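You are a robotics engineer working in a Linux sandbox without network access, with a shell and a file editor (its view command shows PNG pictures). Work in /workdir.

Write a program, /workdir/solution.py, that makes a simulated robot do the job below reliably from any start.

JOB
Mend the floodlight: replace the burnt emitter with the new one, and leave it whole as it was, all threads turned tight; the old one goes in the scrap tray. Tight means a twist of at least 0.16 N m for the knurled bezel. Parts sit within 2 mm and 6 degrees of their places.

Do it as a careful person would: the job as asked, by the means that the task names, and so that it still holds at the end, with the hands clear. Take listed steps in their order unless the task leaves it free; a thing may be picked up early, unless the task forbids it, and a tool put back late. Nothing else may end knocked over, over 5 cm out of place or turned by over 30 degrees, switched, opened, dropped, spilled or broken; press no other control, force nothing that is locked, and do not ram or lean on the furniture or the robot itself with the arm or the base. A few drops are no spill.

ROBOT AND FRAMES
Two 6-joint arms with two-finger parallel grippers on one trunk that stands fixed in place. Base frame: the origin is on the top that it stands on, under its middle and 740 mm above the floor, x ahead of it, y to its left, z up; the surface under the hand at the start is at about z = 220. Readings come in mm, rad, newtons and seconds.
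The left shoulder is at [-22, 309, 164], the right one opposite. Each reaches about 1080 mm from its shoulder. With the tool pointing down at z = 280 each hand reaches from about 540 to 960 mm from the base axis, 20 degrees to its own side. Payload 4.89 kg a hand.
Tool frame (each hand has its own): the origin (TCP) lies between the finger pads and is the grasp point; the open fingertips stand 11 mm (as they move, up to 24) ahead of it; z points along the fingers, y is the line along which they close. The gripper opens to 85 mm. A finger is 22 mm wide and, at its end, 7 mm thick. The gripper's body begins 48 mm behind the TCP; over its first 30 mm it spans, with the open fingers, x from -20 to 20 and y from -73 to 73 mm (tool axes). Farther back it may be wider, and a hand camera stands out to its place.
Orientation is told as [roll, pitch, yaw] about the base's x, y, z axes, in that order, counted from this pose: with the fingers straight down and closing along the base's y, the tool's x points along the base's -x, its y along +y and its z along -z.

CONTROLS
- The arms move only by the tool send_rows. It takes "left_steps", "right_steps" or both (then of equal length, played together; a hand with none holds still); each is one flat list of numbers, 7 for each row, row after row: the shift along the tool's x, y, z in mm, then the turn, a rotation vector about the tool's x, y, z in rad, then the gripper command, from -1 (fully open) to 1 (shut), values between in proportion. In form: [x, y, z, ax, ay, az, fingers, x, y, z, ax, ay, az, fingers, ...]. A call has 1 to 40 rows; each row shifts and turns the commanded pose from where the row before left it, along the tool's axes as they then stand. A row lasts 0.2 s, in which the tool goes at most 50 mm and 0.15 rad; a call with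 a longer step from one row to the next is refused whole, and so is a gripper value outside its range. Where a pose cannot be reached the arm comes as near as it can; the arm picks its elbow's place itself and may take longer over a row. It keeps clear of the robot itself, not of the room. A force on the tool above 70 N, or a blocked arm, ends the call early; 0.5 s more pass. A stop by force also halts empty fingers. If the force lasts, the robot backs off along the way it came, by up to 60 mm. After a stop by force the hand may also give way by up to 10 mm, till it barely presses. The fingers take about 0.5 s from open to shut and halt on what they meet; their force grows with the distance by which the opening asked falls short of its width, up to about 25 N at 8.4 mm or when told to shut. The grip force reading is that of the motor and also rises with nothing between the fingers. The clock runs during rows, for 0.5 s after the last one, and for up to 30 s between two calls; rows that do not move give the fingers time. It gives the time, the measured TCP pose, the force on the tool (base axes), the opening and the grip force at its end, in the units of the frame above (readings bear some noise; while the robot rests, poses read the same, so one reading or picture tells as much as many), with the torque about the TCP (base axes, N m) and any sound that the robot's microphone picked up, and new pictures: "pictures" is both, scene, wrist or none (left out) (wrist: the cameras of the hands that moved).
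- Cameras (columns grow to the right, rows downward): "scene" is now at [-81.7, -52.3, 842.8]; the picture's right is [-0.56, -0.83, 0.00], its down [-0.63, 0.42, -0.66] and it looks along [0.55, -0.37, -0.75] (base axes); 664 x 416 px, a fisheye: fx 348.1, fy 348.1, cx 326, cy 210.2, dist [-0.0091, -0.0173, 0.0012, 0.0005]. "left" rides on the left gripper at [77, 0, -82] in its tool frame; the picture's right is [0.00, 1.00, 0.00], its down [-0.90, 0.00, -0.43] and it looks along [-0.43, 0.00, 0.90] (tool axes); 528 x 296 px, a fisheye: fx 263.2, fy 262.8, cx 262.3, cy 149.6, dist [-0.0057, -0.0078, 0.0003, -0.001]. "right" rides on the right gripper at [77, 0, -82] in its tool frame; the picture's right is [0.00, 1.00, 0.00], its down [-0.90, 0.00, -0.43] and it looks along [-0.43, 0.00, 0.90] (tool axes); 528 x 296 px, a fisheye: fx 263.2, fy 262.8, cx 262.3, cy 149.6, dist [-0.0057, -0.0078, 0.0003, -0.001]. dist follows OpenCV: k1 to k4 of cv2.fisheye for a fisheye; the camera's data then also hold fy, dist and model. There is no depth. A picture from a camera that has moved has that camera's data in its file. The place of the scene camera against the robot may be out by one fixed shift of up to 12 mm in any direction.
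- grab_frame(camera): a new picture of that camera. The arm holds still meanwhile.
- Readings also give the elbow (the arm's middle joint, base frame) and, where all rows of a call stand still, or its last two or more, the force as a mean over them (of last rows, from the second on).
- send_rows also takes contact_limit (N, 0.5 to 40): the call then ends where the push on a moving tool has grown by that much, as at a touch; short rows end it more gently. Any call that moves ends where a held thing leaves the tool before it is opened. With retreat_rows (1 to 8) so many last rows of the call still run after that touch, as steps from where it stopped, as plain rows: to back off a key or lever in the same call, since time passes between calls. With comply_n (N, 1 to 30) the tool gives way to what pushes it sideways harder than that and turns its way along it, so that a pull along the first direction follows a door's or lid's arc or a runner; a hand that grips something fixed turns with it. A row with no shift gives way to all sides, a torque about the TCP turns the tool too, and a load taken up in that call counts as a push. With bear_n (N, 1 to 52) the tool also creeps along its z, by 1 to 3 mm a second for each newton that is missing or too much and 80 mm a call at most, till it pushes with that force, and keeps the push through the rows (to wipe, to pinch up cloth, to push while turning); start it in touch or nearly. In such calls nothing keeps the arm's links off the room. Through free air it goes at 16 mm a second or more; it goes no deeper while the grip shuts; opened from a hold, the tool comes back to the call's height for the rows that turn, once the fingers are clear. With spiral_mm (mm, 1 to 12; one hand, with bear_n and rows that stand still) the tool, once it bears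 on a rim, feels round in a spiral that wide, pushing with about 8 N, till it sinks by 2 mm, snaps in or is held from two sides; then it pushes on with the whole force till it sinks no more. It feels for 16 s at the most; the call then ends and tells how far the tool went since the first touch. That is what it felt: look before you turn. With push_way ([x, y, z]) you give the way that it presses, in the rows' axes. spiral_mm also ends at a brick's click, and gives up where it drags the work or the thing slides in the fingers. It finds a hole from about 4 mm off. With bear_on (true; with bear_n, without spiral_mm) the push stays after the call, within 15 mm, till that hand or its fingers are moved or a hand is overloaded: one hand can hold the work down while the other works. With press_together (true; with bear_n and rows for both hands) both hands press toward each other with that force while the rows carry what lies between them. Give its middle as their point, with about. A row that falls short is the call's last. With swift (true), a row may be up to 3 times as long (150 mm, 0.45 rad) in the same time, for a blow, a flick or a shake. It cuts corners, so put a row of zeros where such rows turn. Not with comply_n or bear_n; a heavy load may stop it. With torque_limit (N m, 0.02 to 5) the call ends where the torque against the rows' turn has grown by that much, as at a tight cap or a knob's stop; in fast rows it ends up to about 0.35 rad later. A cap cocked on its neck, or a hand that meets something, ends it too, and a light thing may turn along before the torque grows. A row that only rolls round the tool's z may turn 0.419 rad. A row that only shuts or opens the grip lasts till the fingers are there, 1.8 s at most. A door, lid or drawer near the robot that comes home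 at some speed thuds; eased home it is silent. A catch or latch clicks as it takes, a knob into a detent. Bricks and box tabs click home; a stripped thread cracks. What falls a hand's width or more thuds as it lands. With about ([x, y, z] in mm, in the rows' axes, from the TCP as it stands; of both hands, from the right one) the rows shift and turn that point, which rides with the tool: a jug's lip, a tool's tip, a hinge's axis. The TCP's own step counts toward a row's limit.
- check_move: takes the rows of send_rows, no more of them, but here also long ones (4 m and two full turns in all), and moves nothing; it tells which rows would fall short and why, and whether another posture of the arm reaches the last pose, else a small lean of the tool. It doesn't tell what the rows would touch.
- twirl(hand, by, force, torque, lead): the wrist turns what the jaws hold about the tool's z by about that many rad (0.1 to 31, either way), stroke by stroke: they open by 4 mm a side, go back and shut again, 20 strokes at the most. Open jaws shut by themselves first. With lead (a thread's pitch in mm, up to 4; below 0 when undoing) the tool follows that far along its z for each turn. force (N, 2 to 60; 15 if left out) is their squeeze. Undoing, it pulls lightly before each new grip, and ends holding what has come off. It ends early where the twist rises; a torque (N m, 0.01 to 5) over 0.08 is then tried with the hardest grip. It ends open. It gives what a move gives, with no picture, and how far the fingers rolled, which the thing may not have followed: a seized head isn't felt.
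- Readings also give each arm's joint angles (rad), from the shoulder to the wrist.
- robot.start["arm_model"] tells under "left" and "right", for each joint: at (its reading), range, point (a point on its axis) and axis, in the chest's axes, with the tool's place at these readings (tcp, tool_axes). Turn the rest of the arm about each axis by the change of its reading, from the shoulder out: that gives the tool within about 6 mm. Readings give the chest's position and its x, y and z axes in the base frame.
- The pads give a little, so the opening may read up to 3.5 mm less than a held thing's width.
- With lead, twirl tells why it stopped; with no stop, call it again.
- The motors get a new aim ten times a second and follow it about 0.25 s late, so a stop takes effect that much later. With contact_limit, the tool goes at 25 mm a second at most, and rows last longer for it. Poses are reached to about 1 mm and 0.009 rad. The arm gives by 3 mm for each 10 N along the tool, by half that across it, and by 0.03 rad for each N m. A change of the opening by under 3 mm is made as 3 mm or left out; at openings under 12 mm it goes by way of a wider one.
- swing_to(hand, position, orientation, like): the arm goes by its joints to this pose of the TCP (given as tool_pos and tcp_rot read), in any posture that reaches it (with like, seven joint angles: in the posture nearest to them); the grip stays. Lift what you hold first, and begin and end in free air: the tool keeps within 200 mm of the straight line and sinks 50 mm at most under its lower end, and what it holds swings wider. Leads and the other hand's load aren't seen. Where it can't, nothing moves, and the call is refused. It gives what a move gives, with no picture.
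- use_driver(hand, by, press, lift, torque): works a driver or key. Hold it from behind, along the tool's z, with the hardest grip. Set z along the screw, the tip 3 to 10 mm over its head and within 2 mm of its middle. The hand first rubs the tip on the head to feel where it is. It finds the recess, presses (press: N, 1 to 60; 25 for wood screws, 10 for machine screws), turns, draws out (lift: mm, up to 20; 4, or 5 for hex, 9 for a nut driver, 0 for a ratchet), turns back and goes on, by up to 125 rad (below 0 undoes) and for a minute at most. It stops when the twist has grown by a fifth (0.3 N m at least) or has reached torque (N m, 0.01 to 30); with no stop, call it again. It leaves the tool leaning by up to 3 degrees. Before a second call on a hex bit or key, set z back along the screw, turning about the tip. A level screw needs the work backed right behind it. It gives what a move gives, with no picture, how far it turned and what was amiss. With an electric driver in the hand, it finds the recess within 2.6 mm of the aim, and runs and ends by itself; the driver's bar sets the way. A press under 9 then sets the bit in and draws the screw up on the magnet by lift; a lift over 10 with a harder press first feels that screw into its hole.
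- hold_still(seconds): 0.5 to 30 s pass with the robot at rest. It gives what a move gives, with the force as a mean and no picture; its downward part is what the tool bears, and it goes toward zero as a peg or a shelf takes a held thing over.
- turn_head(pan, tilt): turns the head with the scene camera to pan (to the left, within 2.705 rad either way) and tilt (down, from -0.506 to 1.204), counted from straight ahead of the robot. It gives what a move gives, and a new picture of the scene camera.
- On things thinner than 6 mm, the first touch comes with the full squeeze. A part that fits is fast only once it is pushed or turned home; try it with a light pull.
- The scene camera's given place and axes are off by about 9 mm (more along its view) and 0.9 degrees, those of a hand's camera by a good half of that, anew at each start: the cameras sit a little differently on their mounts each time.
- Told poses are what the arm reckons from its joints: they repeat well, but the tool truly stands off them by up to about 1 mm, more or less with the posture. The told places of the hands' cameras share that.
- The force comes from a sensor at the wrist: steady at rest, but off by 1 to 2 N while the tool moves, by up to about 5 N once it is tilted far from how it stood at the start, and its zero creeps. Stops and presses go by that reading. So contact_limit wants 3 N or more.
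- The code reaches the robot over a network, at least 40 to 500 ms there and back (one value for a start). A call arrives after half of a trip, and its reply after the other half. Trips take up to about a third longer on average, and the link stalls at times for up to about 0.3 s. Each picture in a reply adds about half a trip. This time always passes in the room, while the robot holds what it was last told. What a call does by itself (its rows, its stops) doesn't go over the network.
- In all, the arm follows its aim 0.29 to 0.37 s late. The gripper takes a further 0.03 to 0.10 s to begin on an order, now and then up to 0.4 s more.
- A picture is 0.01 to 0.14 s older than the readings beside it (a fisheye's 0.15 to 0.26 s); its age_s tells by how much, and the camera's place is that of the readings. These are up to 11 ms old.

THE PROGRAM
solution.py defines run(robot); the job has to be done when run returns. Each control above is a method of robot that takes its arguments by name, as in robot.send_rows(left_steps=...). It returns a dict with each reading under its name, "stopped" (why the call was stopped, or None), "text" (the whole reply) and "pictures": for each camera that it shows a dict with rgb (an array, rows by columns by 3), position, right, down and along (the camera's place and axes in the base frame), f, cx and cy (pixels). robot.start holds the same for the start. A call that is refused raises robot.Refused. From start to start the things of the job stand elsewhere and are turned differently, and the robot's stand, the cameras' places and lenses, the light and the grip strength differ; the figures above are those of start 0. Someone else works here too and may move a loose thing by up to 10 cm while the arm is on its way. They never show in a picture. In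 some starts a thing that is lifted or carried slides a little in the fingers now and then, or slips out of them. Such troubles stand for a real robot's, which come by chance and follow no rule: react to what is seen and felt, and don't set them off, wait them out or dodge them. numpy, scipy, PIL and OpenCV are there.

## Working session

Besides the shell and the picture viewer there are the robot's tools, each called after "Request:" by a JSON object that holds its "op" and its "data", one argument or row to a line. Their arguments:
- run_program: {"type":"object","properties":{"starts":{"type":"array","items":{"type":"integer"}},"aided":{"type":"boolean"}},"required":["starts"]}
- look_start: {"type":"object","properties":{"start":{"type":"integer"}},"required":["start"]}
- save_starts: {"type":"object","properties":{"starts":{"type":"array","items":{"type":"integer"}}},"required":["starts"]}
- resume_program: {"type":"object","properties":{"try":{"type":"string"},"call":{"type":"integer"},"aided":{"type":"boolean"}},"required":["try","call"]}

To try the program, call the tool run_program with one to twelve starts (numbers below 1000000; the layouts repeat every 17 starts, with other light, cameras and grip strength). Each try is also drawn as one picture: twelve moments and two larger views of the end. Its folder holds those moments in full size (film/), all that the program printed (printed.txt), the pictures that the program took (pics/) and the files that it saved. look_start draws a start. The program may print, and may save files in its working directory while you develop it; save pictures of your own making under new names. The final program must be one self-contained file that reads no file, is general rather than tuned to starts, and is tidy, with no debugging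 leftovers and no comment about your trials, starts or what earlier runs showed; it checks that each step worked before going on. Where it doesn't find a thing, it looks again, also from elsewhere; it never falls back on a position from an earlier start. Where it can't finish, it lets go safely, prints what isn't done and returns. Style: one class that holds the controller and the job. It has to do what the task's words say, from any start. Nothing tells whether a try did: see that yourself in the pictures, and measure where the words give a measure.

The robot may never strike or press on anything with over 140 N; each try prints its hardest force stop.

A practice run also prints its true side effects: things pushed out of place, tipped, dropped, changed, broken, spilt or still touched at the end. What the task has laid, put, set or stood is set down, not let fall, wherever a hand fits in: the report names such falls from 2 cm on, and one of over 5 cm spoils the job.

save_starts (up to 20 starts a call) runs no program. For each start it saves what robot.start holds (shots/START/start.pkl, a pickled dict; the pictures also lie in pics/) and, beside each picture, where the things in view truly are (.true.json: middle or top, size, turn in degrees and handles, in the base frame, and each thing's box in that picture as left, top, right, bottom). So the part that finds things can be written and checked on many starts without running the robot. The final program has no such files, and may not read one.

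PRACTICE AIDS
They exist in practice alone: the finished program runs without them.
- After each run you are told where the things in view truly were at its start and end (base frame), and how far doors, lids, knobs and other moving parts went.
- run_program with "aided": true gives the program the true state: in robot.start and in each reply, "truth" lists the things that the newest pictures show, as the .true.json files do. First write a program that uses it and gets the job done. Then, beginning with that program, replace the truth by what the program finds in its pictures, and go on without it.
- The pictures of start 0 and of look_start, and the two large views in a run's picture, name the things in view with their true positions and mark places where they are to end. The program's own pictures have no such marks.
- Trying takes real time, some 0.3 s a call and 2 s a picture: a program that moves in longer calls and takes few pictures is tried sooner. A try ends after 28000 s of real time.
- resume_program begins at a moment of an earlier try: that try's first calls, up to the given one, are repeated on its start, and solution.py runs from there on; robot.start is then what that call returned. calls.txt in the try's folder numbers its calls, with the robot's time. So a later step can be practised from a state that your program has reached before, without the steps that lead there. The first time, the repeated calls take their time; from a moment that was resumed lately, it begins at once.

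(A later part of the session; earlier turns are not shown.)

```bash
cd /workdir && cat src/a_geometry.py src/b_shapes.py src/c_vision.py
```

```text
"""Mends the floodlight with the left arm, guided by the left hand's camera.

Lengths are in mm, angles in rad, forces in N. Poses are 4 x 4 matrices in the base frame.
A part's frame has its origin in the middle of its underside, z along its axis and x along
the line through the two pins.
"""

from collections import namedtuple
from itertools import product

import cv2
import numpy as np
from scipy import ndimage
from scipy.optimize import least_squares
from scipy.spatial.transform import Rotation

# ---------------------------------------------------------------------------- poses

DOWN = np.diag([-1.0, 1.0, -1.0, 1.0])
WRIST_MIDDLE = -1.4  # the yaw in the middle of the left wrist's range over the bench


def rigid(position=(0, 0, 0), turn=(0, 0, 0)):
    pose = np.eye(4)
    pose[:3, :3] = Rotation.from_rotvec(turn).as_matrix()
    pose[:3, 3] = position
    return pose


def standing(x, y, z, yaw=0.0):
    return rigid((x, y, z), (0, 0, yaw))


def hand_at(x, y, z, yaw, pitch=0.0):
    """A tool pose with the fingers down; a positive pitch raises the camera's side."""
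    return standing(x, y, z, yaw) @ rigid(turn=(0, pitch, 0)) @ DOWN


def raised(pose, height):
    return rigid((0, 0, height)) @ pose


def backed(tool, gap):
    """The tool pose, drawn back along the fingers."""
    return tool @ rigid((0, 0, -gap))


def inverse(pose):
    return np.linalg.inv(pose)


def apply(pose, points):
    return np.asarray(points) @ pose[:3, :3].T + pose[:3, 3]


def turn_of(pose):
    return Rotation.from_matrix(pose[:3, :3]).as_rotvec()


def wrap(angle, period=2 * np.pi):
    return (angle + period / 2) % period - period / 2


def yaw_of(pose):
    return np.arctan2(pose[1, 0] - pose[0, 1], pose[0, 0] + pose[1, 1])


def tilt_of(pose):
    return np.arccos(np.clip(pose[2, 2], -1, 1))


def apart(a, b):
    """The level distance between two poses."""
    return np.linalg.norm(a[:2, 3] - b[:2, 3])


def tool_numbers(tool):
    """A tool pose as position, lean and yaw, which blend without winding up the wrist."""
    yaw = WRIST_MIDDLE + wrap(yaw_of(tool @ DOWN) - WRIST_MIDDLE)
    lean = turn_of(tool @ DOWN @ standing(0, 0, 0, -yaw))
    return np.array([*tool[:3, 3], *lean[:2], yaw])


def tool_from(numbers):
    return rigid(numbers[:3], (*numbers[3:5], 0)) @ hand_at(0, 0, 0, numbers[5])


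def between(start, goal, step, angle):
    """The tool poses after start up to goal, at most a step and an angle from each other."""
    a, b = tool_numbers(start), tool_numbers(goal)
    count = int(max(np.linalg.norm((b - a)[:3]) / step, np.linalg.norm((b - a)[3:]) / angle)) + 1
    return [tool_from(numbers) for numbers in np.linspace(a, b, count + 1)[1:]]


def rows_through(poses):
    """The shift and turn from each pose to the next, along the tool's axes."""
    steps = [inverse(a) @ b for a, b in zip(poses, poses[1:])]
    return [[*step[:3, 3], *turn_of(step)] for step in steps]


# ---------------------------------------------------------------------------- shapes

# edges: rows of point and direction. solids: upright tubes (x, y, inner, outer, bottom, top)
# that hide edges; their outlines count as edges too.
Shape = namedtuple("Shape", "edges solids")


def circle(radius, z, x=0.0, y=0.0):
    angles = np.linspace(0, 2 * np.pi, int(10 + 2.6 * radius), endpoint=False)
    cos, sin, zero = np.cos(angles), np.sin(angles), 0 * angles
    return np.column_stack([x + radius * cos, y + radius * sin, z + zero, -sin, cos, zero])


def line(start, end, gap=2.0):
    along = np.subtract(end, start)
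    length = np.linalg.norm(along)
    count = int(length / gap) + 1
    points = start + np.outer((np.arange(count) + 0.5) / count, along)
    return np.column_stack([points, np.tile(along / length, (count, 1))])


def rectangle(x0, x1, y0, y1, z):
    corners = [(x0, y0, z), (x1, y0, z), (x1, y1, z), (x0, y1, z)]
    return np.vstack([line(corners[i - 1], corners[i]) for i in range(4)])


def stacked(*layers):
    """One shape made of (shape, height) pairs."""
    return Shape(np.vstack([shape.edges + (0, 0, z, 0, 0, 0) for shape, z in layers]),
                 np.vstack([shape.solids + (0, 0, 0, 0, z, z) for shape, z in layers]))


PINS = [(17.0, 0.0), (-17.0, 0.0)]
LEDS = list(product((9.55, -9.55), repeat=2))
ORANGE_CHIP = (-4.0, 19.3, 3.6)

HOUSING_SHAPE = Shape(
    np.vstack([rectangle(-32.8, 32.8, -27.8, 27.8, 1.5),
               rectangle(30.5, 32.5, -10.5, 10.5, 40), rectangle(-32.5, -30.5, -10.5, 10.5, 40),
               circle(29, 53), circle(25.1, 64), circle(19.5, 69.5),
               *[circle(1.35, 77.2, *pin) for pin in PINS]]),
    np.array([(0, 0, 0, 29, 6, 53), (0, 0, 0, 25.1, 53, 64), (0, 0, 0, 19.5, 64, 69.5),
              *[(*pin, 0, 1.35, 69.5, 77.2) for pin in PINS]]))
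EMITTER_SHAPE = Shape(
    np.vstack([circle(23, 3), circle(3.9, 15), *[circle(1.9, 3, *pin) for pin in PINS],
               *[circle(3.55, 3.4, *led) for led in LEDS]]),
    np.array([(0, 0, 0, 23, 0, 3), (0, 0, 0, 3.9, 3, 15)]))
LENS_SHAPE = Shape(
    np.vstack([circle(24, 11), circle(24, 0), circle(4.6, 11),
               *[circle(1.9, 11, *pin) for pin in PINS], *[circle(7.75, 11, *led) for led in LEDS]]),
    np.array([(0, 0, 0, 24, 0, 11)]))
BEZEL_SHAPE = Shape(
    np.vstack([circle(22, 31.5), circle(29.7, 31.5), circle(29.7, 0), circle(26, 0)]),
    np.array([(0, 0, 26, 29.7, 0, 28), (0, 0, 22, 29.7, 28, 31.5)]))

# seat: the height of its underside on the housing. width: where the fingers take it.
# depth: the TCP's height over its underside in that grip. opening: of the fingers going in.
Part = namedtuple("Part", "name radius height seat width depth opening")
HOUSING = Part("housing", 44, 78, 0, 58, 0, 85)
BURNT = Part("burnt emitter", 23, 15, 69.5, 8, 29, 24)
NEW = Part("new emitter", 23, 15, 69.5, 8, 29, 24)
LENS = Part("lens plate", 24, 11, 72.5, 48, 23, 62)
BEZEL = Part("bezel", 30, 32, 56, 60, 28, 74)
SHAPES = {HOUSING: HOUSING_SHAPE, BURNT: EMITTER_SHAPE, NEW: EMITTER_SHAPE,
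          LENS: LENS_SHAPE, BEZEL: BEZEL_SHAPE}


def visible_edges(shape, eye):
    """The edges and outlines of a shape that show from a point in its frame."""
    edges = [shape.edges]
    for x, y, _, radius, bottom, top in shape.solids:
        way = np.arctan2(eye[1] - y, eye[0] - x)
        spread = np.arccos(min(radius / (np.hypot(eye[0] - x, eye[1] - y) + 1e-6), 1))
        if spread > 0.5 and top - bottom > 5:
            for angle in (way - spread, way + spread):
                foot = (x + radius * np.cos(angle), y + radius * np.sin(angle))
                edges.append(line((*foot, bottom), (*foot, top), 3.0 if radius > 5 else 1.3))
    edges = np.vstack(edges)
    points, rays = edges[:, :3], eye - edges[:, :3] + 1e-9
    hidden = np.zeros(len(edges), bool)
    for x, y, inner, outer, bottom, top in shape.solids:
        ends = (np.array([[bottom + 0.3], [top - 0.3]]) - points[:, 2]) / rays[:, 2]
        first, last = np.maximum(ends.min(0), 0), np.minimum(ends.max(0), 1)
        offset, level = points[:, :2] - (x, y), rays[:, :2]
        nearest = np.clip(-(offset * level).sum(1) / (level * level).sum(1), first, last)
        radii = np.linalg.norm(offset + np.array([nearest, first, last])[..., None] * level, axis=2)
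        hidden |= (last > first) & (radii[0] < outer - 0.3) & (radii[1:].max(0) > inner + 0.3)
    return edges[~hidden]


def fingertip(opening):
    """How far the fingertips stand ahead of the TCP."""
    return np.sqrt(57 ** 2 - (opening / 2 - 6) ** 2) - 33


def box(xs, ys, zs):
    return np.array(list(product(*[np.linspace(*ends, 4) for ends in (xs, ys, zs)])))


def finger_boxes(opening):
    tip, half = fingertip(opening), opening / 2
    boxes = [box((-11, 11), (half, half + 8), (tip - 38, tip)),
             box((-11, 11), (half + 2, half + 17), (tip - 50, tip - 22)),
             box((-16, 16), (half, half + 32), (-70, tip - 46))]
    return boxes + [points * (1, -1, 1) for points in boxes]


def hand_points(opening):
    palm, camera = box((-38, 38), (-45, 45), (-150, -75)), box((45, 100), (-45, 45), (-110, -62))
    return np.vstack(finger_boxes(opening) + [palm, camera])


def body_points(part):
    return SHAPES[part].edges[::2, :3]


# ---------------------------------------------------------------------------- vision

# camera: its pose (x right, y down, z along). lines: the direction of the edge at each pixel,
# as a doubled angle. clear: 1 at the pixels that the hand doesn't cover.
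View = namedtuple("View", "camera optics image lines clear")


def project(view, points):
    local = (points - view.camera[:3, 3]) @ view.camera[:3, :3]
    across = np.hypot(local[..., 0], local[..., 1]) + 1e-9
    angle = np.arctan2(across, local[..., 2])
    focal, centre, distortion = view.optics
    bent = angle * np.polyval([*distortion[::-1], 1], np.minimum(angle, 1.5) ** 2)
    return local[..., :2] * (bent / across)[..., None] * focal + centre


def pixel_rates(view, points):
    """How the pixel of each point moves with it, per mm along the base's axes."""
    return np.stack([project(view, points + 0.5 * way) - project(view, points - 0.5 * way)
                     for way in np.eye(3)], axis=-1)


def sample(image, pixels):
    pixels = pixels.astype(np.float32)
    return cv2.remap(image, pixels[..., 0], pixels[..., 1], cv2.INTER_LINEAR)


def faint(colours):
    """The contrast per pixel that grain and soft shadows reach at these colours."""
    return 3.0 + 0.025 * colours.mean(-1)


def edge_directions(image):
    down, right = np.gradient(image, axis=(0, 1))
    xx, yy, xy = (right * right).sum(-1), (down * down).sum(-1), (right * down).sum(-1)
    return np.dstack([xx - yy, 2 * xy]) / (xx + yy + faint(image) ** 2)[..., None]


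def make_view(picture, mount):
    camera = np.eye(4)
    camera[:3] = np.column_stack([picture[key] for key in ("right", "down", "along", "position")])
    optics = (np.array([picture["f"], picture.get("fy", picture["f"])]),
              np.array([picture["cx"], picture["cy"]]), list(picture.get("dist", [0])))
    image = cv2.GaussianBlur(picture["rgb"].astype(np.float32), (0, 0), 0.7)
    return View(camera @ mount, optics, image, edge_directions(image), np.ones(image.shape[:2], np.float32))


def remounted(views, mount):
    return [view._replace(camera=view.camera @ mount) for view in views]


def covered(view, clouds, margin=3):
    """The view without its border and without what the hulls of these point clouds hide."""
    free = np.ones_like(view.clear)
    for points in clouds:
        cv2.fillConvexPoly(free, cv2.convexHull(project(view, points).astype(np.int32)), 0)
    free = cv2.erode(free, np.ones((2 * margin + 1, 2 * margin + 1), np.uint8), borderValue=0)
    return view._replace(lines=view.lines * free[..., None], clear=view.clear * free)


def edges_in(view, shape, pose):
    """The points, pixels and pixel normals of the shape's edges that the view should show."""
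    edges = visible_edges(shape, apply(inverse(pose), view.camera[:3, 3]))
    points = apply(pose, edges[:, :3])
    pixels = project(view, points)
    along = project(view, points + 0.1 * edges[:, 3:] @ pose[:3, :3].T) - pixels
    normals = along[:, ::-1] * (1, -1) / (np.linalg.norm(along, axis=1, keepdims=True) + 1e-9)
    shown = sample(view.clear, pixels[None])[0] > 0.99
    return points[shown], pixels[shown], normals[shown]


def doubled(normals):
    return np.column_stack([normals[:, 0] ** 2 - normals[:, 1] ** 2, 2 * normals.prod(1)])


def scores(views, shape, pose, shifts):
    """For each small shift of the pose, how well the pictures bear out the edges (up to 1)."""
    total, count = np.zeros(len(shifts)), 0
    for view in views:
        points, pixels, normals = edges_in(view, shape, pose)
        if len(points):
            moved = pixels + np.einsum("nij,kj->kni", pixel_rates(view, points), shifts)
            total += np.einsum("kni,ni->k", sample(view.lines, moved), doubled(normals))
            count += len(points)
    return total / max(count, 0.4 * len(shape.edges))


def support(views, shape, pose):
    return scores(views, shape, pose, np.zeros((1, 3)))[0]


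def best_poses(views, shape, poses, span, step):
    """Each pose at its best level shift within the span, the best first."""
    ticks = np.arange(-(span // step), span // step + 1) * step
    shifts = np.array(list(product(ticks, ticks, [0])))
    blurred = []
    for view in views:
        blur = 0.5 * step * view.optics[0][0] / np.linalg.norm((view.camera - poses[0])[:3, 3])
        blurred.append(view._replace(lines=cv2.GaussianBlur(view.lines, (0, 0), blur)))
    table = np.array([scores(blurred, shape, pose, shifts) for pose in poses])
    return [rigid(shifts[table[i].argmax()]) @ poses[i] for i in np.argsort(-table.max(1))]


def edge_offsets(view, pixels, normals, reach):
    """How far along each normal the nearest clear edge lies, and how clear it is."""
    steps = np.arange(-reach - 1, reach + 1.1, 0.25)
    profile = sample(view.image, pixels[:, None] + steps[:, None] * normals[:, None])
    slope = np.linalg.norm(profile[:, 4:] - profile[:, :-4], axis=2)
    before, middle, after, steps = slope[:, :-2], slope[:, 1:-1], slope[:, 2:], steps[3:-3]
    peaks = middle * ((middle >= before) & (middle > after))
    best = np.arange(len(pixels)), (peaks * np.exp(-(steps / reach) ** 2)).argmax(1)
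    fine = (before - after)[best] / np.minimum((before + after - 2 * middle)[best], -1e-6)
    contrast = (peaks[best] / (1.5 * faint(profile.mean(1)))) ** 2
    return steps[best[1]] + 0.125 * np.clip(fine, -1, 1), contrast / (1 + contrast)


def fit(views, shape, pose, leeway, mount_leeway=(0, 0), reaches=(4, 3, 2, 2, 1.5, 1.5)):
    """Fits a shape's pose to the edges in the views, and the camera's mount if that has leeway.

    leeway tells how far the pose may be out: level, in height, in tilt and in yaw;
    mount_leeway in place and in angle. Gives the pose and the correction of the mount.
    """
    spread = np.concatenate([np.repeat(leeway, (2, 1, 2, 1)), np.repeat(mount_leeway, 3)])
    stiffness = 1 / (spread + 1e-6) ** 2
    change, mount = np.zeros(12), np.eye(4)
    for reach in reaches:
        measured = []
        for view in remounted(views, mount):
            points, pixels, normals = edges_in(view, shape, pose)
            if len(points):
                rate = np.einsum("ni,nij->nj", normals, pixel_rates(view, points))
                eye, axes = view.camera[:3, 3], view.camera[:3, :3]
                measured.append(np.column_stack([
                    rate, np.cross(points - pose[:3, 3], rate),
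                    -rate @ axes, -np.cross(points - eye, rate) @ axes,
                    *edge_offsets(view, pixels, normals, reach)]))
        if not measured:
            break
        measured = np.vstack(measured)
        rates, offsets, clarity = measured[:, :12], measured[:, 12], measured[:, 13]
        step = np.zeros(12)
        for _ in range(8):
            weighted = rates.T * clarity / (1 + ((offsets - rates @ step) / (0.3 * reach)) ** 2)
            step = np.linalg.solve(weighted @ rates + np.diag(stiffness),
                                   weighted @ offsets - stiffness * change)
        change += step
        pose = rigid(pose[:3, 3] + step[:3], step[3:6]) @ rigid(turn=turn_of(pose))
        mount = mount @ rigid(step[6:9], step[9:])
    return pose, mount


STANDING = (5, 0.3, 0, 0.2)  # the leeway of a thing that stands flat at a known height
LYING = (5, 5, 0.2, 0.2)  # of a thing in any pose
SEATED = (1, 2, 0.03, 0.05)  # of a part on the housing
HELD = (1, 1, 0.02, 0.1)  # of a part in the fingers


def spins(pose, count=18):
    return [pose @ standing(0, 0, 0, yaw) for yaw in np.arange(count) * np.pi / count]


def best_fit(views, shape, poses, leeway):
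    fitted = [fit(views, shape, pose, leeway)[0] for pose in poses]
    return max(fitted, key=lambda pose: support(views, shape, pose))


def match_standing(views, shape, guess, span):
    """The pose of a shape that stands within the span of the guess, at the guess's height."""
    pose = best_poses(views, shape, spins(guess, 6), span, 3.0)[0]
    return best_fit(views, shape, best_poses(views, shape, spins(pose), 3, 1.5)[:4], STANDING)


def resting_poses(part, place, steepest):
    """Poses of a part that rests on or just over that point, tilted by up to the steepest angle."""
    poses = []
    for tilt in np.arange(0, steepest + 0.01, np.pi / 12):
        count = int(22 * np.sin(tilt)) + 1
        for way in np.arange(count) * 2 * np.pi / count:
            pose = rigid(turn=tilt * np.array([np.cos(way), np.sin(way), 0]))
            middle = apply(pose, (0, 0, part.height / 2))
            lowest = apply(pose, SHAPES[part].edges[:, :3])[:, 2].min()
            poses += [rigid(place + np.array([*-middle[:2], gap - lowest])) @ pose for gap in (1, 9, 17)]
    return poses


def match_lying(views, part, place, steepest):
    """The pose of a part that lies near the place, flat or leaning on something."""
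    shape = SHAPES[part]
    points, ways = shape.edges[:, :3], shape.edges[:, 3:]
    coaxial = shape._replace(edges=shape.edges[np.abs((points * ways).sum(1)) < 1e-6])
    rough = best_poses(views, coaxial, resting_poses(part, place, steepest), 15, 3.0)[:8]
    rough = [fit(views, coaxial, pose, LYING)[0] for pose in rough]
    return best_fit(views, shape, [best_poses(views, shape, spins(pose), 0, 2.0)[0] for pose in rough], LYING)


def calibrate(views, shape, guess):
    """The correction of the camera's mount that makes all views agree on one standing shape."""
    points = shape.edges[::10, :3]
    seen = []
    for view in views:
        alone = best_poses([view], shape, [guess], 21, 1.5)[0]
        seen.append(project(view, apply(fit([view], shape, alone, (5, 3, 0.02, 0.03))[0], points)))

    def misses(values):
        moved = apply(guess @ standing(*values[6:8], 0, values[8]), points)
        mount = rigid(values[:3], values[3:6] / 100)
        return np.concatenate([(project(view, moved) - pixels).ravel()
                               for view, pixels in zip(remounted(views, mount), seen)] + [0.3 * values[:6]])

    values = least_squares(misses, np.zeros(9), loss="soft_l1").x
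    mount = rigid(values[:3], values[3:6] / 100)
    views = remounted(views, mount)
    pose = match_standing(views, shape, guess @ standing(*values[6:8], 0, values[8]), 3)
    return mount @ fit(views, shape, standing(*pose[:2, 3], 0, yaw_of(pose)), (5, 0, 0, 0.2), (5, 0.02))[1]


def colour_at(views, pose, points):
    """The mean colour at these points of a part, over the views that show them."""
    colours = []
    for view in views:
        pixels = project(view, apply(pose, points))[None]
        colours.append(sample(view.image, pixels)[sample(view.clear, pixels) > 0.99])
    return np.vstack(colours + [np.zeros((1, 3))]).sum(0) / max(sum(map(len, colours)), 1)


def by_its_mark(views, pose):
    """An emitter's pose, half turned if need be, so that its one orange chip lies toward +y."""
    both = [pose, pose @ standing(0, 0, 0, np.pi)]
    return max(both, key=lambda turned: colour_at(views, turned, [ORANGE_CHIP]) @ (1, 0, -1))


def nearest_half_turn(pose, earlier):
    """Of the two poses that look alike, the one that is turned like the earlier one."""
    return pose if pose[:3, 0] @ earlier[:3, 0] >= 0 else pose @ standing(0, 0, 0, np.pi)


def stub_is_gone(before, after, lens):
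    """Whether the emitter's green stub, which shows in the lens plate's middle, stayed behind in a lift."""
    cap = np.vstack([circle(radius, 11.5)[:, :3] for radius in (0.8, 1.8, 2.6)])
    pixels = project(before, apply(fit([before], LENS_SHAPE, lens, HELD)[0], cap))[None]
    first, second = (sample(view.image, pixels).mean((0, 1)) for view in (before, after))
    green, left = np.array([first, second]) @ (-0.5, 1, -0.5)
    return left < min(0.6 * green, green - 2.5) or second[1] + 4 < 0.7 * (first[1] + 4)
```

```bash
cd /workdir && cat src/d_bench.py src/e_motion.py
```

```text
# ---------------------------------------------------------------------------- the bench

CELL = 1.5
BENCH = np.stack(np.meshgrid(np.arange(-30, 375, CELL), np.arange(-570, 400, CELL), indexing="ij"), -1)
TRAY_SIZE = np.array([130.0, 100.0])
TRAY_FLOOR, TRAY_RIM = 4.0, 28.0
TRAY_SHAPE = Shape(rectangle(-65, 65, -50, 50, TRAY_RIM), np.zeros((0, 6)))


def around(place, radius):
    return np.linalg.norm(BENCH - place[:2], axis=2) < radius


def over_tray(tray, places, margin):
    """Which of these level places lie within the tray's rim, widened by the margin."""
    return (np.abs((places - tray[:2, 3]) @ tray[:2, :2]) < TRAY_SIZE / 2 + margin).all(-1)


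def from_above(view, z):
    """The picture laid on the level plane at that height, and the cells that it shows well."""
    points = np.dstack([BENCH, np.full(BENCH.shape[:2], z)])
    pixels = project(view, points)
    rays = view.camera[:3, 3] - points
    steep = rays[..., 2] > 0.6 * np.linalg.norm(rays, axis=2)
    return sample(view.image, pixels), steep & (sample(view.clear, pixels) > 0.99)


def tints(colours, bench):
    """Brightness, redness and blueness against the bench's colour, on a log scale."""
    red, green, blue = np.moveaxis(np.log((colours + 6) / (bench + 6)), -1, 0)
    return np.stack([green, red - green, blue - green], -1)


def tint_map(view, z):
    colours, shown = from_above(view, z)
    return tints(colours, np.median(colours[shown], axis=0)), shown


def ring_places(views, radii, z, count):
    """The places where circles of these radii at that height show best, the best first."""
    ticks = np.arange(-24, 25) * CELL
    x, y = np.meshgrid(ticks, ticks, indexing="ij")
    ring = sum(np.exp(-(np.hypot(x, y) - radius) ** 2 / 4) for radius in radii)
    angle = 2 * np.arctan2(x, y)
    total, seen = 0, 0
    for view in views:
        colours, shown = from_above(view, z)
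        lines = edge_directions(colours) * shown[..., None]
        match = sum(cv2.filter2D(lines[..., i], -1, ring * wave(angle) / ring.sum())
                    for i, wave in enumerate((np.cos, np.sin)))
        total, seen = total + shown * ndimage.maximum_filter(match, 5), seen + shown
    match = ndimage.gaussian_filter(total / (seen + 0.3), 1.5)
    peaks = np.argwhere(match == ndimage.maximum_filter(match, 21))
    return [BENCH[tuple(cell)] for cell in peaks[np.argsort(-match[tuple(peaks.T)])[:count]]]


def clutter_map(views):
    """The cells that no view shows as bare bench."""
    bare = np.zeros(BENCH.shape[:2], bool)
    for view in views:
        colours, shown = from_above(view, 0)
        tint = ndimage.gaussian_filter(tint_map(view, 0)[0], (1, 1, 0))
        edges = np.linalg.norm(edge_directions(cv2.GaussianBlur(colours, (0, 0), 0.8)), axis=2) > 0.6
        odd = edges | (np.linalg.norm(tint[..., 1:], axis=2) > 0.13) | (tint[..., 0] < -0.8)
        bare |= ndimage.binary_opening(shown & ~odd, np.ones((7, 7)))
    return ~ndimage.binary_opening(bare, np.ones((11, 11)))


def find_tray(views):
    """The pose of the red tray, with x along its length, or None."""
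    votes, seen = 0, 0
    for view in views:
        tint, shown = tint_map(view, TRAY_RIM)
        votes, seen = votes + (shown & (tint[..., 1] > 0.45)), seen + shown
    red = ndimage.binary_opening(votes > 0.6 * seen, np.ones((3, 3)))
    labels, count = ndimage.label(red)
    if count:
        cells = BENCH[labels == 1 + np.bincount(labels[red] - 1).argmax()]
        middle, size, degrees = cv2.minAreaRect(cells.astype(np.float32))
        if np.abs(np.sort(size)[::-1] - TRAY_SIZE).max() < 18:
            guess = standing(*middle, 0, np.radians(degrees + 90 * (size[0] < size[1])))
            return fit(views, TRAY_SHAPE, best_poses(views, TRAY_SHAPE, [guess], 9, 1.5)[0], STANDING)[0]
    return None


def is_bare(view, place):
    """Whether the view shows no edge on the bench around the place."""
    colours, shown = from_above(view, 0)
    edges = np.linalg.norm(edge_directions(colours), axis=2) > 0.75
    return (edges & ndimage.binary_erosion(shown, iterations=3) & around(place, 42)).sum() < 15


# ---------------------------------------------------------------------------- the robot

YAWS = np.arange(-3.7, 1.25, 0.35)  # those of the left tool that keep its wrist off its ends
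STILL = [[0.0] * 6]
WORK_LOOSE = [[0, 0, push, 0, 0, turn] for push, turn in
              [(2, 0), (2, 0), (0, 0), (0, 0.06), (0, -0.06), (0, -0.06), (0, 0.06), (-4, 0), (0, 0)]]
TRAVEL_HEIGHT = 98.0  # of the hand's lowest point, which takes it over the floodlight
CLUTTER_HEIGHT = 30.0
RIM_OPENING = 43.0  # sets both fingertips on the bezel's rim
THREAD_LEAD = 1.5 / (2 * np.pi)
TIGHT = 0.3  # N m at the wrist, which also bears the friction under the fingertips' press


class FloodlightRepair:
    """The controller of the arms and the job that it does with them.

    A step that goes wrong raises RuntimeError; it is then begun anew from what the camera sees.
    """

    def __init__(self, robot):
        self.robot = robot
        self.reading = robot.start
        self.grip = -1.0
        self.mount = np.eye(4)  # the hand camera's true pose against its told one
        self.held = None  # the part in the fingers
        self.hold = None  # its pose in the tool's frame
        self.poses = {}  # where each part was seen last
        self.stack = {part: part.seat for part in (BURNT, LENS, BEZEL)}  # heights on the housing
        self.emitter_turn = 0.0  # how the emitter was turned on the housing
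        self.tray = None
        self.clutter = np.zeros(BENCH.shape[:2], bool)
        self.free_yaws = None  # the housing's place, and the span of tool yaws free over it
        self.rim_level = None  # the TCP's height with the fingertips on the tight bezel

    # ------------------------------------------------------------------------ moving

    def tool(self, hand="left"):
        turn = Rotation.from_euler("xyz", self.reading[hand + "_tcp_rot"]).as_rotvec()
        return rigid(self.reading[hand + "_tool_pos"], turn) @ DOWN

    def yaw(self):
        return tool_numbers(self.tool())[5]

    def opening(self):
        return self.reading["left_width"]

    def arm_base(self, hand):
        return np.add(self.robot.start["arm_model"][hand]["point"][0], self.reading["chest position"])

    def steps(self, rows):
        return [float(value) for row in rows for value in (*row, self.grip)]

    def send(self, rows, **options):
        """Plays rows with the left hand, and tells why they were stopped, if they were."""
        self.reading = self.robot.send_rows(left_steps=self.steps(rows), **options)
        stopped = self.reading["stopped"]
        if self.held and (self.opening() < 0.5 * self.held.width or "left the tool" in (stopped or "")):
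            part, self.held = self.held, None
            self.poses[part] = self.tool() @ self.hold
            raise RuntimeError(f"the {part.name} slipped out of the fingers")
        return stopped

    def follow(self, goals, step=35.0, **options):
        """Moves through the poses. With a contact_limit it tells whether a touch ended that."""
        poses = [self.tool()]
        for goal in goals:
            if np.abs(tool_numbers(goal) - tool_numbers(poses[-1])).max() > 0.02:
                poses += between(poses[-1], goal, min(step, 20.0) if self.held else step, 0.13)
        for first in range(1, len(poses), 38):
            stopped = self.send(rows_through([self.tool()] + poses[first:first + 38]) + 2 * STILL, **options)
            if stopped and "contact_limit" in options:
                return True
            if stopped:
                raise RuntimeError(f"the arm was stopped ({stopped})")
        if np.linalg.norm((self.tool() - goals[-1])[:3, 3]) > 6:
            raise RuntimeError("the arm fell short of a pose")
        return False

    def close_in(self, goal, gaps):
        """Comes down along the fingers to the last gap before the goal; tells of a touch.

        Each stop scatters a little, so each stage takes back less of the miss than the one before.
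        """
        for stage, gap in enumerate(gaps):
            miss = tool_numbers(self.tool()) - tool_numbers(backed(goal, -(inverse(goal) @ self.tool())[2, 3]))
            aim = tool_from(tool_numbers(backed(goal, gap)) + miss * stage / (stage + 1.5))
            if self.follow([aim], step=5.0, contact_limit=5):
                return True
        return False

    def touch_down(self, goal):
        """Goes down gently till the hand's load bears; tells how high over the goal that was."""
        depth = self.tool()[2, 3] - goal[2, 3] + 4
        if not self.follow([raised(self.tool(), -depth)], step=0.8, contact_limit=3.5):
            raise RuntimeError("nothing bears where something should")
        return self.tool()[2, 3] - goal[2, 3]

    def set_opening(self, opening):
        if abs(self.grip - (1 - 2 * opening / 85)) > 0.01:
            self.grip = 1 - 2 * opening / 85
            self.send(STILL)

    def rise(self):
        self.follow([self.lifted(self.tool())])

    def park_right_arm(self):
        """Folds the right arm away behind its base, with its shoulder turned from the bench."""
        x, y, _, _, _, yaw = tool_numbers(self.tool())
        self.follow([hand_at(x, y, 380, yaw), hand_at(330, 150, 380, yaw)])
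        base, start = self.arm_base("right"), self.tool("right")
        bearing = np.arctan2(start[1, 3] - base[1], start[0, 3] - base[0])
        goals = [raised(start, max(400 - start[2, 3], 0))]
        for angle in np.linspace(bearing, 3.0, 32):
            goals.append(hand_at(base[0] + 270 * np.cos(angle), base[1] + 270 * np.sin(angle), 450,
                                 angle - bearing + yaw_of(start @ DOWN)))
        poses = [start]
        for goal in goals:
            count = int(np.linalg.norm((goal - poses[-1])[:3, 3]) / 40) + 1
            poses += [rigid(place, turn_of(goal))
                      for place in np.linspace(poses[-1][:3, 3], goal[:3, 3], count + 1)[1:]]
        for first in range(1, len(poses), 40):
            rows = rows_through([self.tool("right")] + poses[first:first + 40])
            self.reading = self.robot.send_rows(right_steps=self.steps(rows))
            if self.reading["stopped"]:
                raise RuntimeError("the right arm was stopped")

    # ------------------------------------------------------------------------ planning

    def lifted(self, tool):
        """The tool pose, raised if need be so that the hand and its load can travel."""
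        points = hand_points(self.opening())
        if self.held:
            points = np.vstack([points, apply(self.hold, body_points(self.held))])
        return raised(tool, max(TRAVEL_HEIGHT - apply(tool, points)[:, 2].min(), 0))

    def obstacles(self, spared):
        """What stands on the bench, as rows of x, y, radius and height."""
        rows = [(0, 0, 60, 900)] + [(*self.arm_base(hand)[:2], 85, 260) for hand in ("left", "right")]
        clutter = self.clutter.copy()
        if self.tray is not None:
            clutter &= ~over_tray(self.tray, BENCH, 10)
            rows += [(x, y, 4, z) for x, y, z in apply(self.tray, TRAY_SHAPE.edges[::3, :3])]
        for part, pose in self.poses.items():
            if part is HOUSING and not (spared is HOUSING or spared in self.stack):
                rows += [(*pose[:2, 3], 44, 42), (*pose[:2, 3], 30, 92)]
            if part is self.held or part in self.stack:
                continue
            middle = apply(pose, (0, 0, part.height / 2))
            if part in (spared, HOUSING):
                clutter &= ~around(middle, part.radius + 8)
            else:
                rows.append((*middle[:2], part.radius + 3, apply(pose, body_points(part))[:, 2].max()))
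        cells = BENCH[::4, ::4][clutter[::4, ::4]]
        return np.vstack([rows, np.column_stack([cells, np.tile((4, CLUTTER_HEIGHT), (len(cells), 1))])])

    def room(self, tool, opening, obstacles):
        """How far the hand there stays from things, the leaflets and the cabinet, up to 15 mm."""
        points = apply(tool, hand_points(opening))
        near = obstacles[(np.linalg.norm(obstacles[:, :2] - tool[:2, 3], axis=1) < obstacles[:, 2] + 140)
                         & (obstacles[:, 3] > points[:, 2].min() - 15)]
        beside = np.linalg.norm(points[:, None, :2] - near[:, :2], axis=2) - near[:, 2]
        things = np.maximum(beside, points[:, 2:] - near[:, 3]).min(initial=15)
        leaflets = (0.58 * points[:, 2] - 0.81 * (points[:, 0] - 350)).min()
        return min(things, leaflets, points[:, 1].min() - BENCH[0, 0, 1], 15 + 8 * points[:, 2].min())

    def reachable(self, goals):
        poses = [self.tool()]
        for goal in goals:
            poses += between(poses[-1], goal, 120, 0.45)
        reply = self.robot.check_move(left_steps=self.steps(rows_through(poses)[:40]))
        return not any("short" in key for key in reply)

    def route(self, poses):
        """A way over the bench to the first pose, from which the arm reaches the others, or None."""
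        up, over = self.lifted(self.tool()), self.lifted(poses[0])
        open_air = [tool_from([235, np.clip(y, -200, 100), max(z, 140), 0, 0, yaw])
                    for _, y, z, _, _, yaw in map(tool_numbers, (up, over))]
        for way in ([up, over, poses[0]], [up, *open_air, over, poses[0]]):
            if self.reachable(way + poses[1:]):
                return way
        return None

    def go_to_best(self, options):
        """Of (cost, poses) options, goes to the start of the cheapest in reach, and gives its poses."""
        for _, poses in sorted(options, key=lambda option: option[0])[:60]:
            way = self.route(poses)
            if way:
                self.follow(way)
                return poses
        raise RuntimeError("the place is out of reach")

    def housing_yaws(self):
        """The ends of the widest span of yaws through which the tool can turn on the housing."""
        housing = self.poses[HOUSING]
        if self.free_yaws is None or apart(self.free_yaws[0], housing) > 10:
            free = [self.route([hand_at(*housing[:2, 3], z, yaw) for z in (145, 85)]) is not None
                    for yaw in YAWS]
            spans, count = ndimage.label(free)
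            if not count:
                raise RuntimeError("the floodlight is out of reach")
            widest = YAWS[spans == 1 + np.bincount(spans)[1:].argmax()]
            self.free_yaws = housing, (widest[0], widest[-1])
        return self.free_yaws[1]
```

```bash
cd /workdir && cat src/f_looking.py src/z_dev.py
```

```text
    # ------------------------------------------------------------------------ looking

    def look(self):
        picture = self.robot.grab_frame(camera="left")["pictures"]["left"]
        fingers = [apply(self.tool(), points) for points in finger_boxes(self.opening())]
        return covered(make_view(picture, self.mount), fingers)

    def look_past_load(self):
        """Measures how the part sits in the fingers, and gives the view of what lies beyond it."""
        view, shape = self.look(), SHAPES[self.held]
        guesses = [raised(self.tool() @ self.hold @ standing(0, 0, 0, yaw), z)
                   for z in (0, -3, -6, 3) for yaw in (0, -0.12, 0.12)]
        guesses = guesses[:1] + best_poses([view], shape, guesses, 6, 1.5)[:3]
        pose = best_fit([view], shape, guesses, HELD)
        if support([view], shape, pose) < 0.25:
            raise RuntimeError(f"the {self.held.name} sits askew in the fingers")
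        self.hold = inverse(self.tool()) @ pose
        return covered(view, [apply(pose, body_points(self.held))])

    def views_of(self, place, count, height=125.0):
        """Views of a place from above, each from another side."""
        self.rise()
        self.set_opening(85)
        views, obstacles = [], self.obstacles(None)
        for _ in range(count):
            options = []
            for yaw, shift in product(YAWS, [(0, 0), (-35, 0), (-20, 55), (-20, -55), (35, 0)]):
                pose = hand_at(*place[:2], height, yaw) @ rigid((*shift, 0))
                eye = apply(pose, (77, 0, -82))
                base = min([np.linalg.norm(eye - view.camera[:3, 3]) for view in views] + [110])
                options.append((5 * abs(yaw - self.yaw()) + 0.3 * np.hypot(*shift) - base
                                - 3 * self.room(pose, 85, obstacles), [pose]))
            self.go_to_best(options)
            views.append(self.look())
        return views

    def survey(self, elsewhere=False):
        """Views of the whole bench from high up; they renew its clutter's map and the tray's pose."""
        self.rise()
        self.set_opening(85)
        stops = [(235, y, 290, -np.pi) for y in (90, -110, -310)]
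        if elsewhere:
            stops = [(x, y, 260, -1.57) for y in (-300, -130, 40, 200) for x in (150, 260)]
        views = []
        for stop in sorted(stops, key=lambda stop: abs(stop[1] - np.sign(self.tool()[1, 3] + 110) * 500)):
            way = self.route([hand_at(*stop)])
            if way:
                self.follow(way)
                views.append(self.look())
        if not views:
            raise RuntimeError("the hand can't get over the bench")
        self.chart(views)
        return views

    def chart(self, views):
        self.clutter, self.tray = clutter_map(views), find_tray(views)

    def housing_shape(self):
        return stacked((HOUSING_SHAPE, 0), *[(SHAPES[part], z) for part, z in self.stack.items()])

    def find_floodlight(self):
        """Finds the whole floodlight, and calibrates the hand camera's mount on it."""
        shape = self.housing_shape()
        for elsewhere in (False, True):
            overview = self.survey(elsewhere)
            for place in ring_places(overview, (22, 29.7), 87.5, 3):
                views = self.views_of(place, 1, 220)
                guess = match_standing(views, shape, standing(*place, 0), 27)
                if support(views, shape, guess) < 0.4:
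                    continue
                self.poses[HOUSING] = guess
                views += self.views_of(guess[:2, 3], 5, 135)
                correction = calibrate(views, shape, guess)
                views = remounted(views, correction)
                pose = match_standing(views, shape, guess, 15)
                if min(support([view], shape, pose) for view in views) > 0.45:
                    self.mount = self.mount @ correction
                    self.poses[HOUSING] = pose
                    self.chart(remounted(overview, correction))
                    return
        raise RuntimeError("the floodlight isn't to be seen")

    def housing_in(self, views, span):
        """Fits the housing near its last place; tells whether the views bear that out."""
        shape, earlier = self.housing_shape(), self.poses[HOUSING]
        pose = fit(views, shape, earlier, STANDING)[0]
        if span:
            pose = best_fit(views, shape, [pose, match_standing(views, shape, earlier, span)], STANDING)
        if min(support([view], shape, pose) for view in views) < 0.33:
            return False
        self.poses[HOUSING] = nearest_half_turn(standing(*pose[:2, 3], 0, yaw_of(pose)), earlier)
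        return True

    def locate_housing(self):
        """Looks at the housing, wherever it stands now, and gives the views of it."""
        for place in self.places_for(HOUSING):
            views = self.views_of(place, 2, 135)
            earlier = self.poses[HOUSING]
            self.poses[HOUSING] = standing(*place, 0, yaw_of(earlier))
            if self.housing_in(views, 18):
                return views
            self.poses[HOUSING] = earlier
        raise RuntimeError("the housing isn't to be seen")

    def places_for(self, part):
        """Yields where a part may be: where it was last, then what surveys of the bench suggest."""
        if part in self.poses:
            yield apply(self.poses[part], (0, 0, part.height / 2))[:2]
        for elsewhere in (False, True):
            views = self.survey(elsewhere)
            if part is HOUSING:
                shape = self.housing_shape()
                poses = [match_standing(views, shape, standing(*place, 0), 15)
                         for place in ring_places(views, (25, 29), 75 if BEZEL in self.stack else 62, 8)]
                marks = [support(views, shape, pose) for pose in poses]
            else:
                poses = [match_lying(views, part, (*place, 0), 0.55)
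                         for place in ring_places(views, (part.radius,), part.height / 2, 8)]
                marks = [self.likeness(views, part, pose) for pose in poses]
            for index in np.argsort(marks)[::-1][:2]:
                yield apply(poses[index], (0, 0, part.height / 2))[:2]

    def likeness(self, views, part, pose):
        return support(views, SHAPES[part], pose)

    def locate(self, part):
        """Looks at a part, wherever it is now, and gives its pose."""
        if part in self.stack:
            views = self.locate_housing()
            pose = fit(views, SHAPES[part], raised(self.poses[HOUSING], self.stack[part]), SEATED)[0]
            if support(views, SHAPES[part], pose) > 0.3:
                if part is BURNT:
                    pose = by_its_mark(views, pose)
                    self.emitter_turn = np.pi * (pose[:3, 0] @ self.poses[HOUSING][:3, 0] < 0)
                self.poses[part] = pose
                return pose
            del self.stack[part]
        for place in self.places_for(part):
            views = self.views_of(place, 2)
            pose = match_lying(views, part, (*place, 0), 0.55)
            if self.likeness(views, part, pose) > 0.45:
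                if part is NEW:
                    pose = by_its_mark(views, pose)
                elif part in self.poses:
                    pose = nearest_half_turn(pose, self.poses[part])
                self.poses[part] = pose
                return pose
        raise RuntimeError(f"the {part.name} isn't to be seen")

    def locate_tray(self):
        for elsewhere in (False, True):
            self.survey(elsewhere)
            if self.tray is not None:
                return
        raise RuntimeError("the scrap tray isn't to be seen")



# ---- development harness
import pickle, sys, time, traceback
np.set_printoptions(suppress=True, linewidth=200, precision=1)
LOG=[]; NOTES=[]; _print=print; OUT=open('full.txt','w')
def print(*a):
    s=' '.join(map(str,a)); OUT.write(s+'\n'); OUT.flush()
    if s.startswith(('Trouble','The ','Not done','calls','      #')): _print(s[:200])
TRUTH={}
def _fmt(x):
    if isinstance(x,Part): return x.name
    if isinstance(x,np.ndarray) and x.shape==(4,4): return f"<{x[:3,3].round(1)} y{np.degrees(yaw_of(x)):.1f} t{np.degrees(tilt_of(x)):.1f}>"
    if isinstance(x,float): return f"{x:.2f}"
    if isinstance(x,View): return 'view'
    if isinstance(x,(list,tuple)): return f"[{len(x)}]" if len(x)>3 or any(isinstance(q,(View,np.ndarray,tuple)) for q in x) else str(np.round(x,2))
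    return str(x)
def _truth():
    return ' '.join(f"{n[:3]}{[int(c) for c in TRUTH[n]['centre']]}{TRUTH[n]['yaw']:.0f}/{TRUTH[n]['tilt']}".replace(', ',',') for n in ('floodlight housing','knurled bezel','lens plate','burnt emitter','emitter') if n in TRUTH)
class Spy:
    def __init__(s,r): s.r=r; s.start=r.start; s.Refused=r.Refused; s.n=0; s.checks=0
    def __getattr__(s,k):
        def f(**kw):
            r=getattr(s.r,k)(**kw); s.n+=1
            if k=='check_move': s.checks+=1
            if k=='grab_frame':
                j=s.job
                for t in r.get('truth',[]): TRUTH[t['name']]=t
                names=[f.name for f in traceback.extract_stack() if f.name not in('f','w','look','persist','run','<module>')][-3:]
                LOG.append(dict(tag='/'.join(names),call=s.n,picture=r['pictures']['left'],tool=j.tool(),opening=j.opening(),truth=r.get('truth',[]),mount=j.mount,held=j.held and j.held.name,hold=j.hold,poses={p.name:q for p,q in j.poses.items()},stack={p.name:q for p,q in j.stack.items()},tray=j.tray))
            if k=='send_rows' and ('heard' in r['text'] or (r['stopped'] and 'as was asked' not in r['stopped'] and 'torque' not in r['stopped'] and not ('left the tool' in r['stopped'] and not s.job.held))): print(f"      #{s.n} {r['clock']:.0f}s",r['stopped'],r.get('sound'),[l for l in r['text'].split('\n') if 'heard' in l],np.round(r['left_tool_pos']))
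            return r
        return f
def _wrap(name,after=None):
    g=getattr(FloodlightRepair,name)
    def w(self,*a,**k):
        try: r=g(self,*a,**k)
        except RuntimeError as e:
            print(f"#{self.robot.n} {name}({', '.join(map(_fmt,a))}) !! {e} | {_truth() if name=='locate' else ''}"); raise
        print(f"#{self.robot.n} p{len(LOG)} {self.reading['clock']:.0f}s {name}({', '.join(map(_fmt,a))}) -> {_fmt(r)} {after(self) if after else ''}")
        return r
    setattr(FloodlightRepair,name,w)
_st=lambda j:f"z{j.tool()[2,3]:.1f} F{j.reading['left_force']} T{j.reading['left_wrist_torque'][2]} w{j.opening()}"
for n in ('take','seat','set_aside','stand','housing_yaws_','unscrew','screw_down','scrap','locate_tray','survey'):
    if hasattr(FloodlightRepair,n): _wrap(n)
_wrap('find_floodlight',lambda j:f"{_fmt(j.poses[HOUSING])} mount {j.mount[:3,3]} {np.degrees(turn_of(j.mount))}")
_wrap('locate',lambda j:_truth())
_wrap('housing_in',lambda j:_fmt(j.poses[HOUSING]))
_wrap('look_past_load',lambda j:_fmt(DOWN@j.hold))
for n in ('touch_down','press_rim','ease_up','close_on'): _wrap(n,_st)
_wrap('turn_rim',lambda j:_st(j)+f" rise {j.bezel_rise():.2f} yaw {j.yaw():.2f}")
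_sg=stub_is_gone
def stub_is_gone(*a):
    r=_sg(*a); print('stub_is_gone',r,_truth()); return r
def run(robot):
    r=Spy(robot); j=FloodlightRepair(r); r.job=j
    try: j.run()
    finally:
        print('calls',r.n,'checks',r.checks,'pics',len(LOG),_truth())
        pickle.dump(LOG,open('log.pkl','wb'))
```

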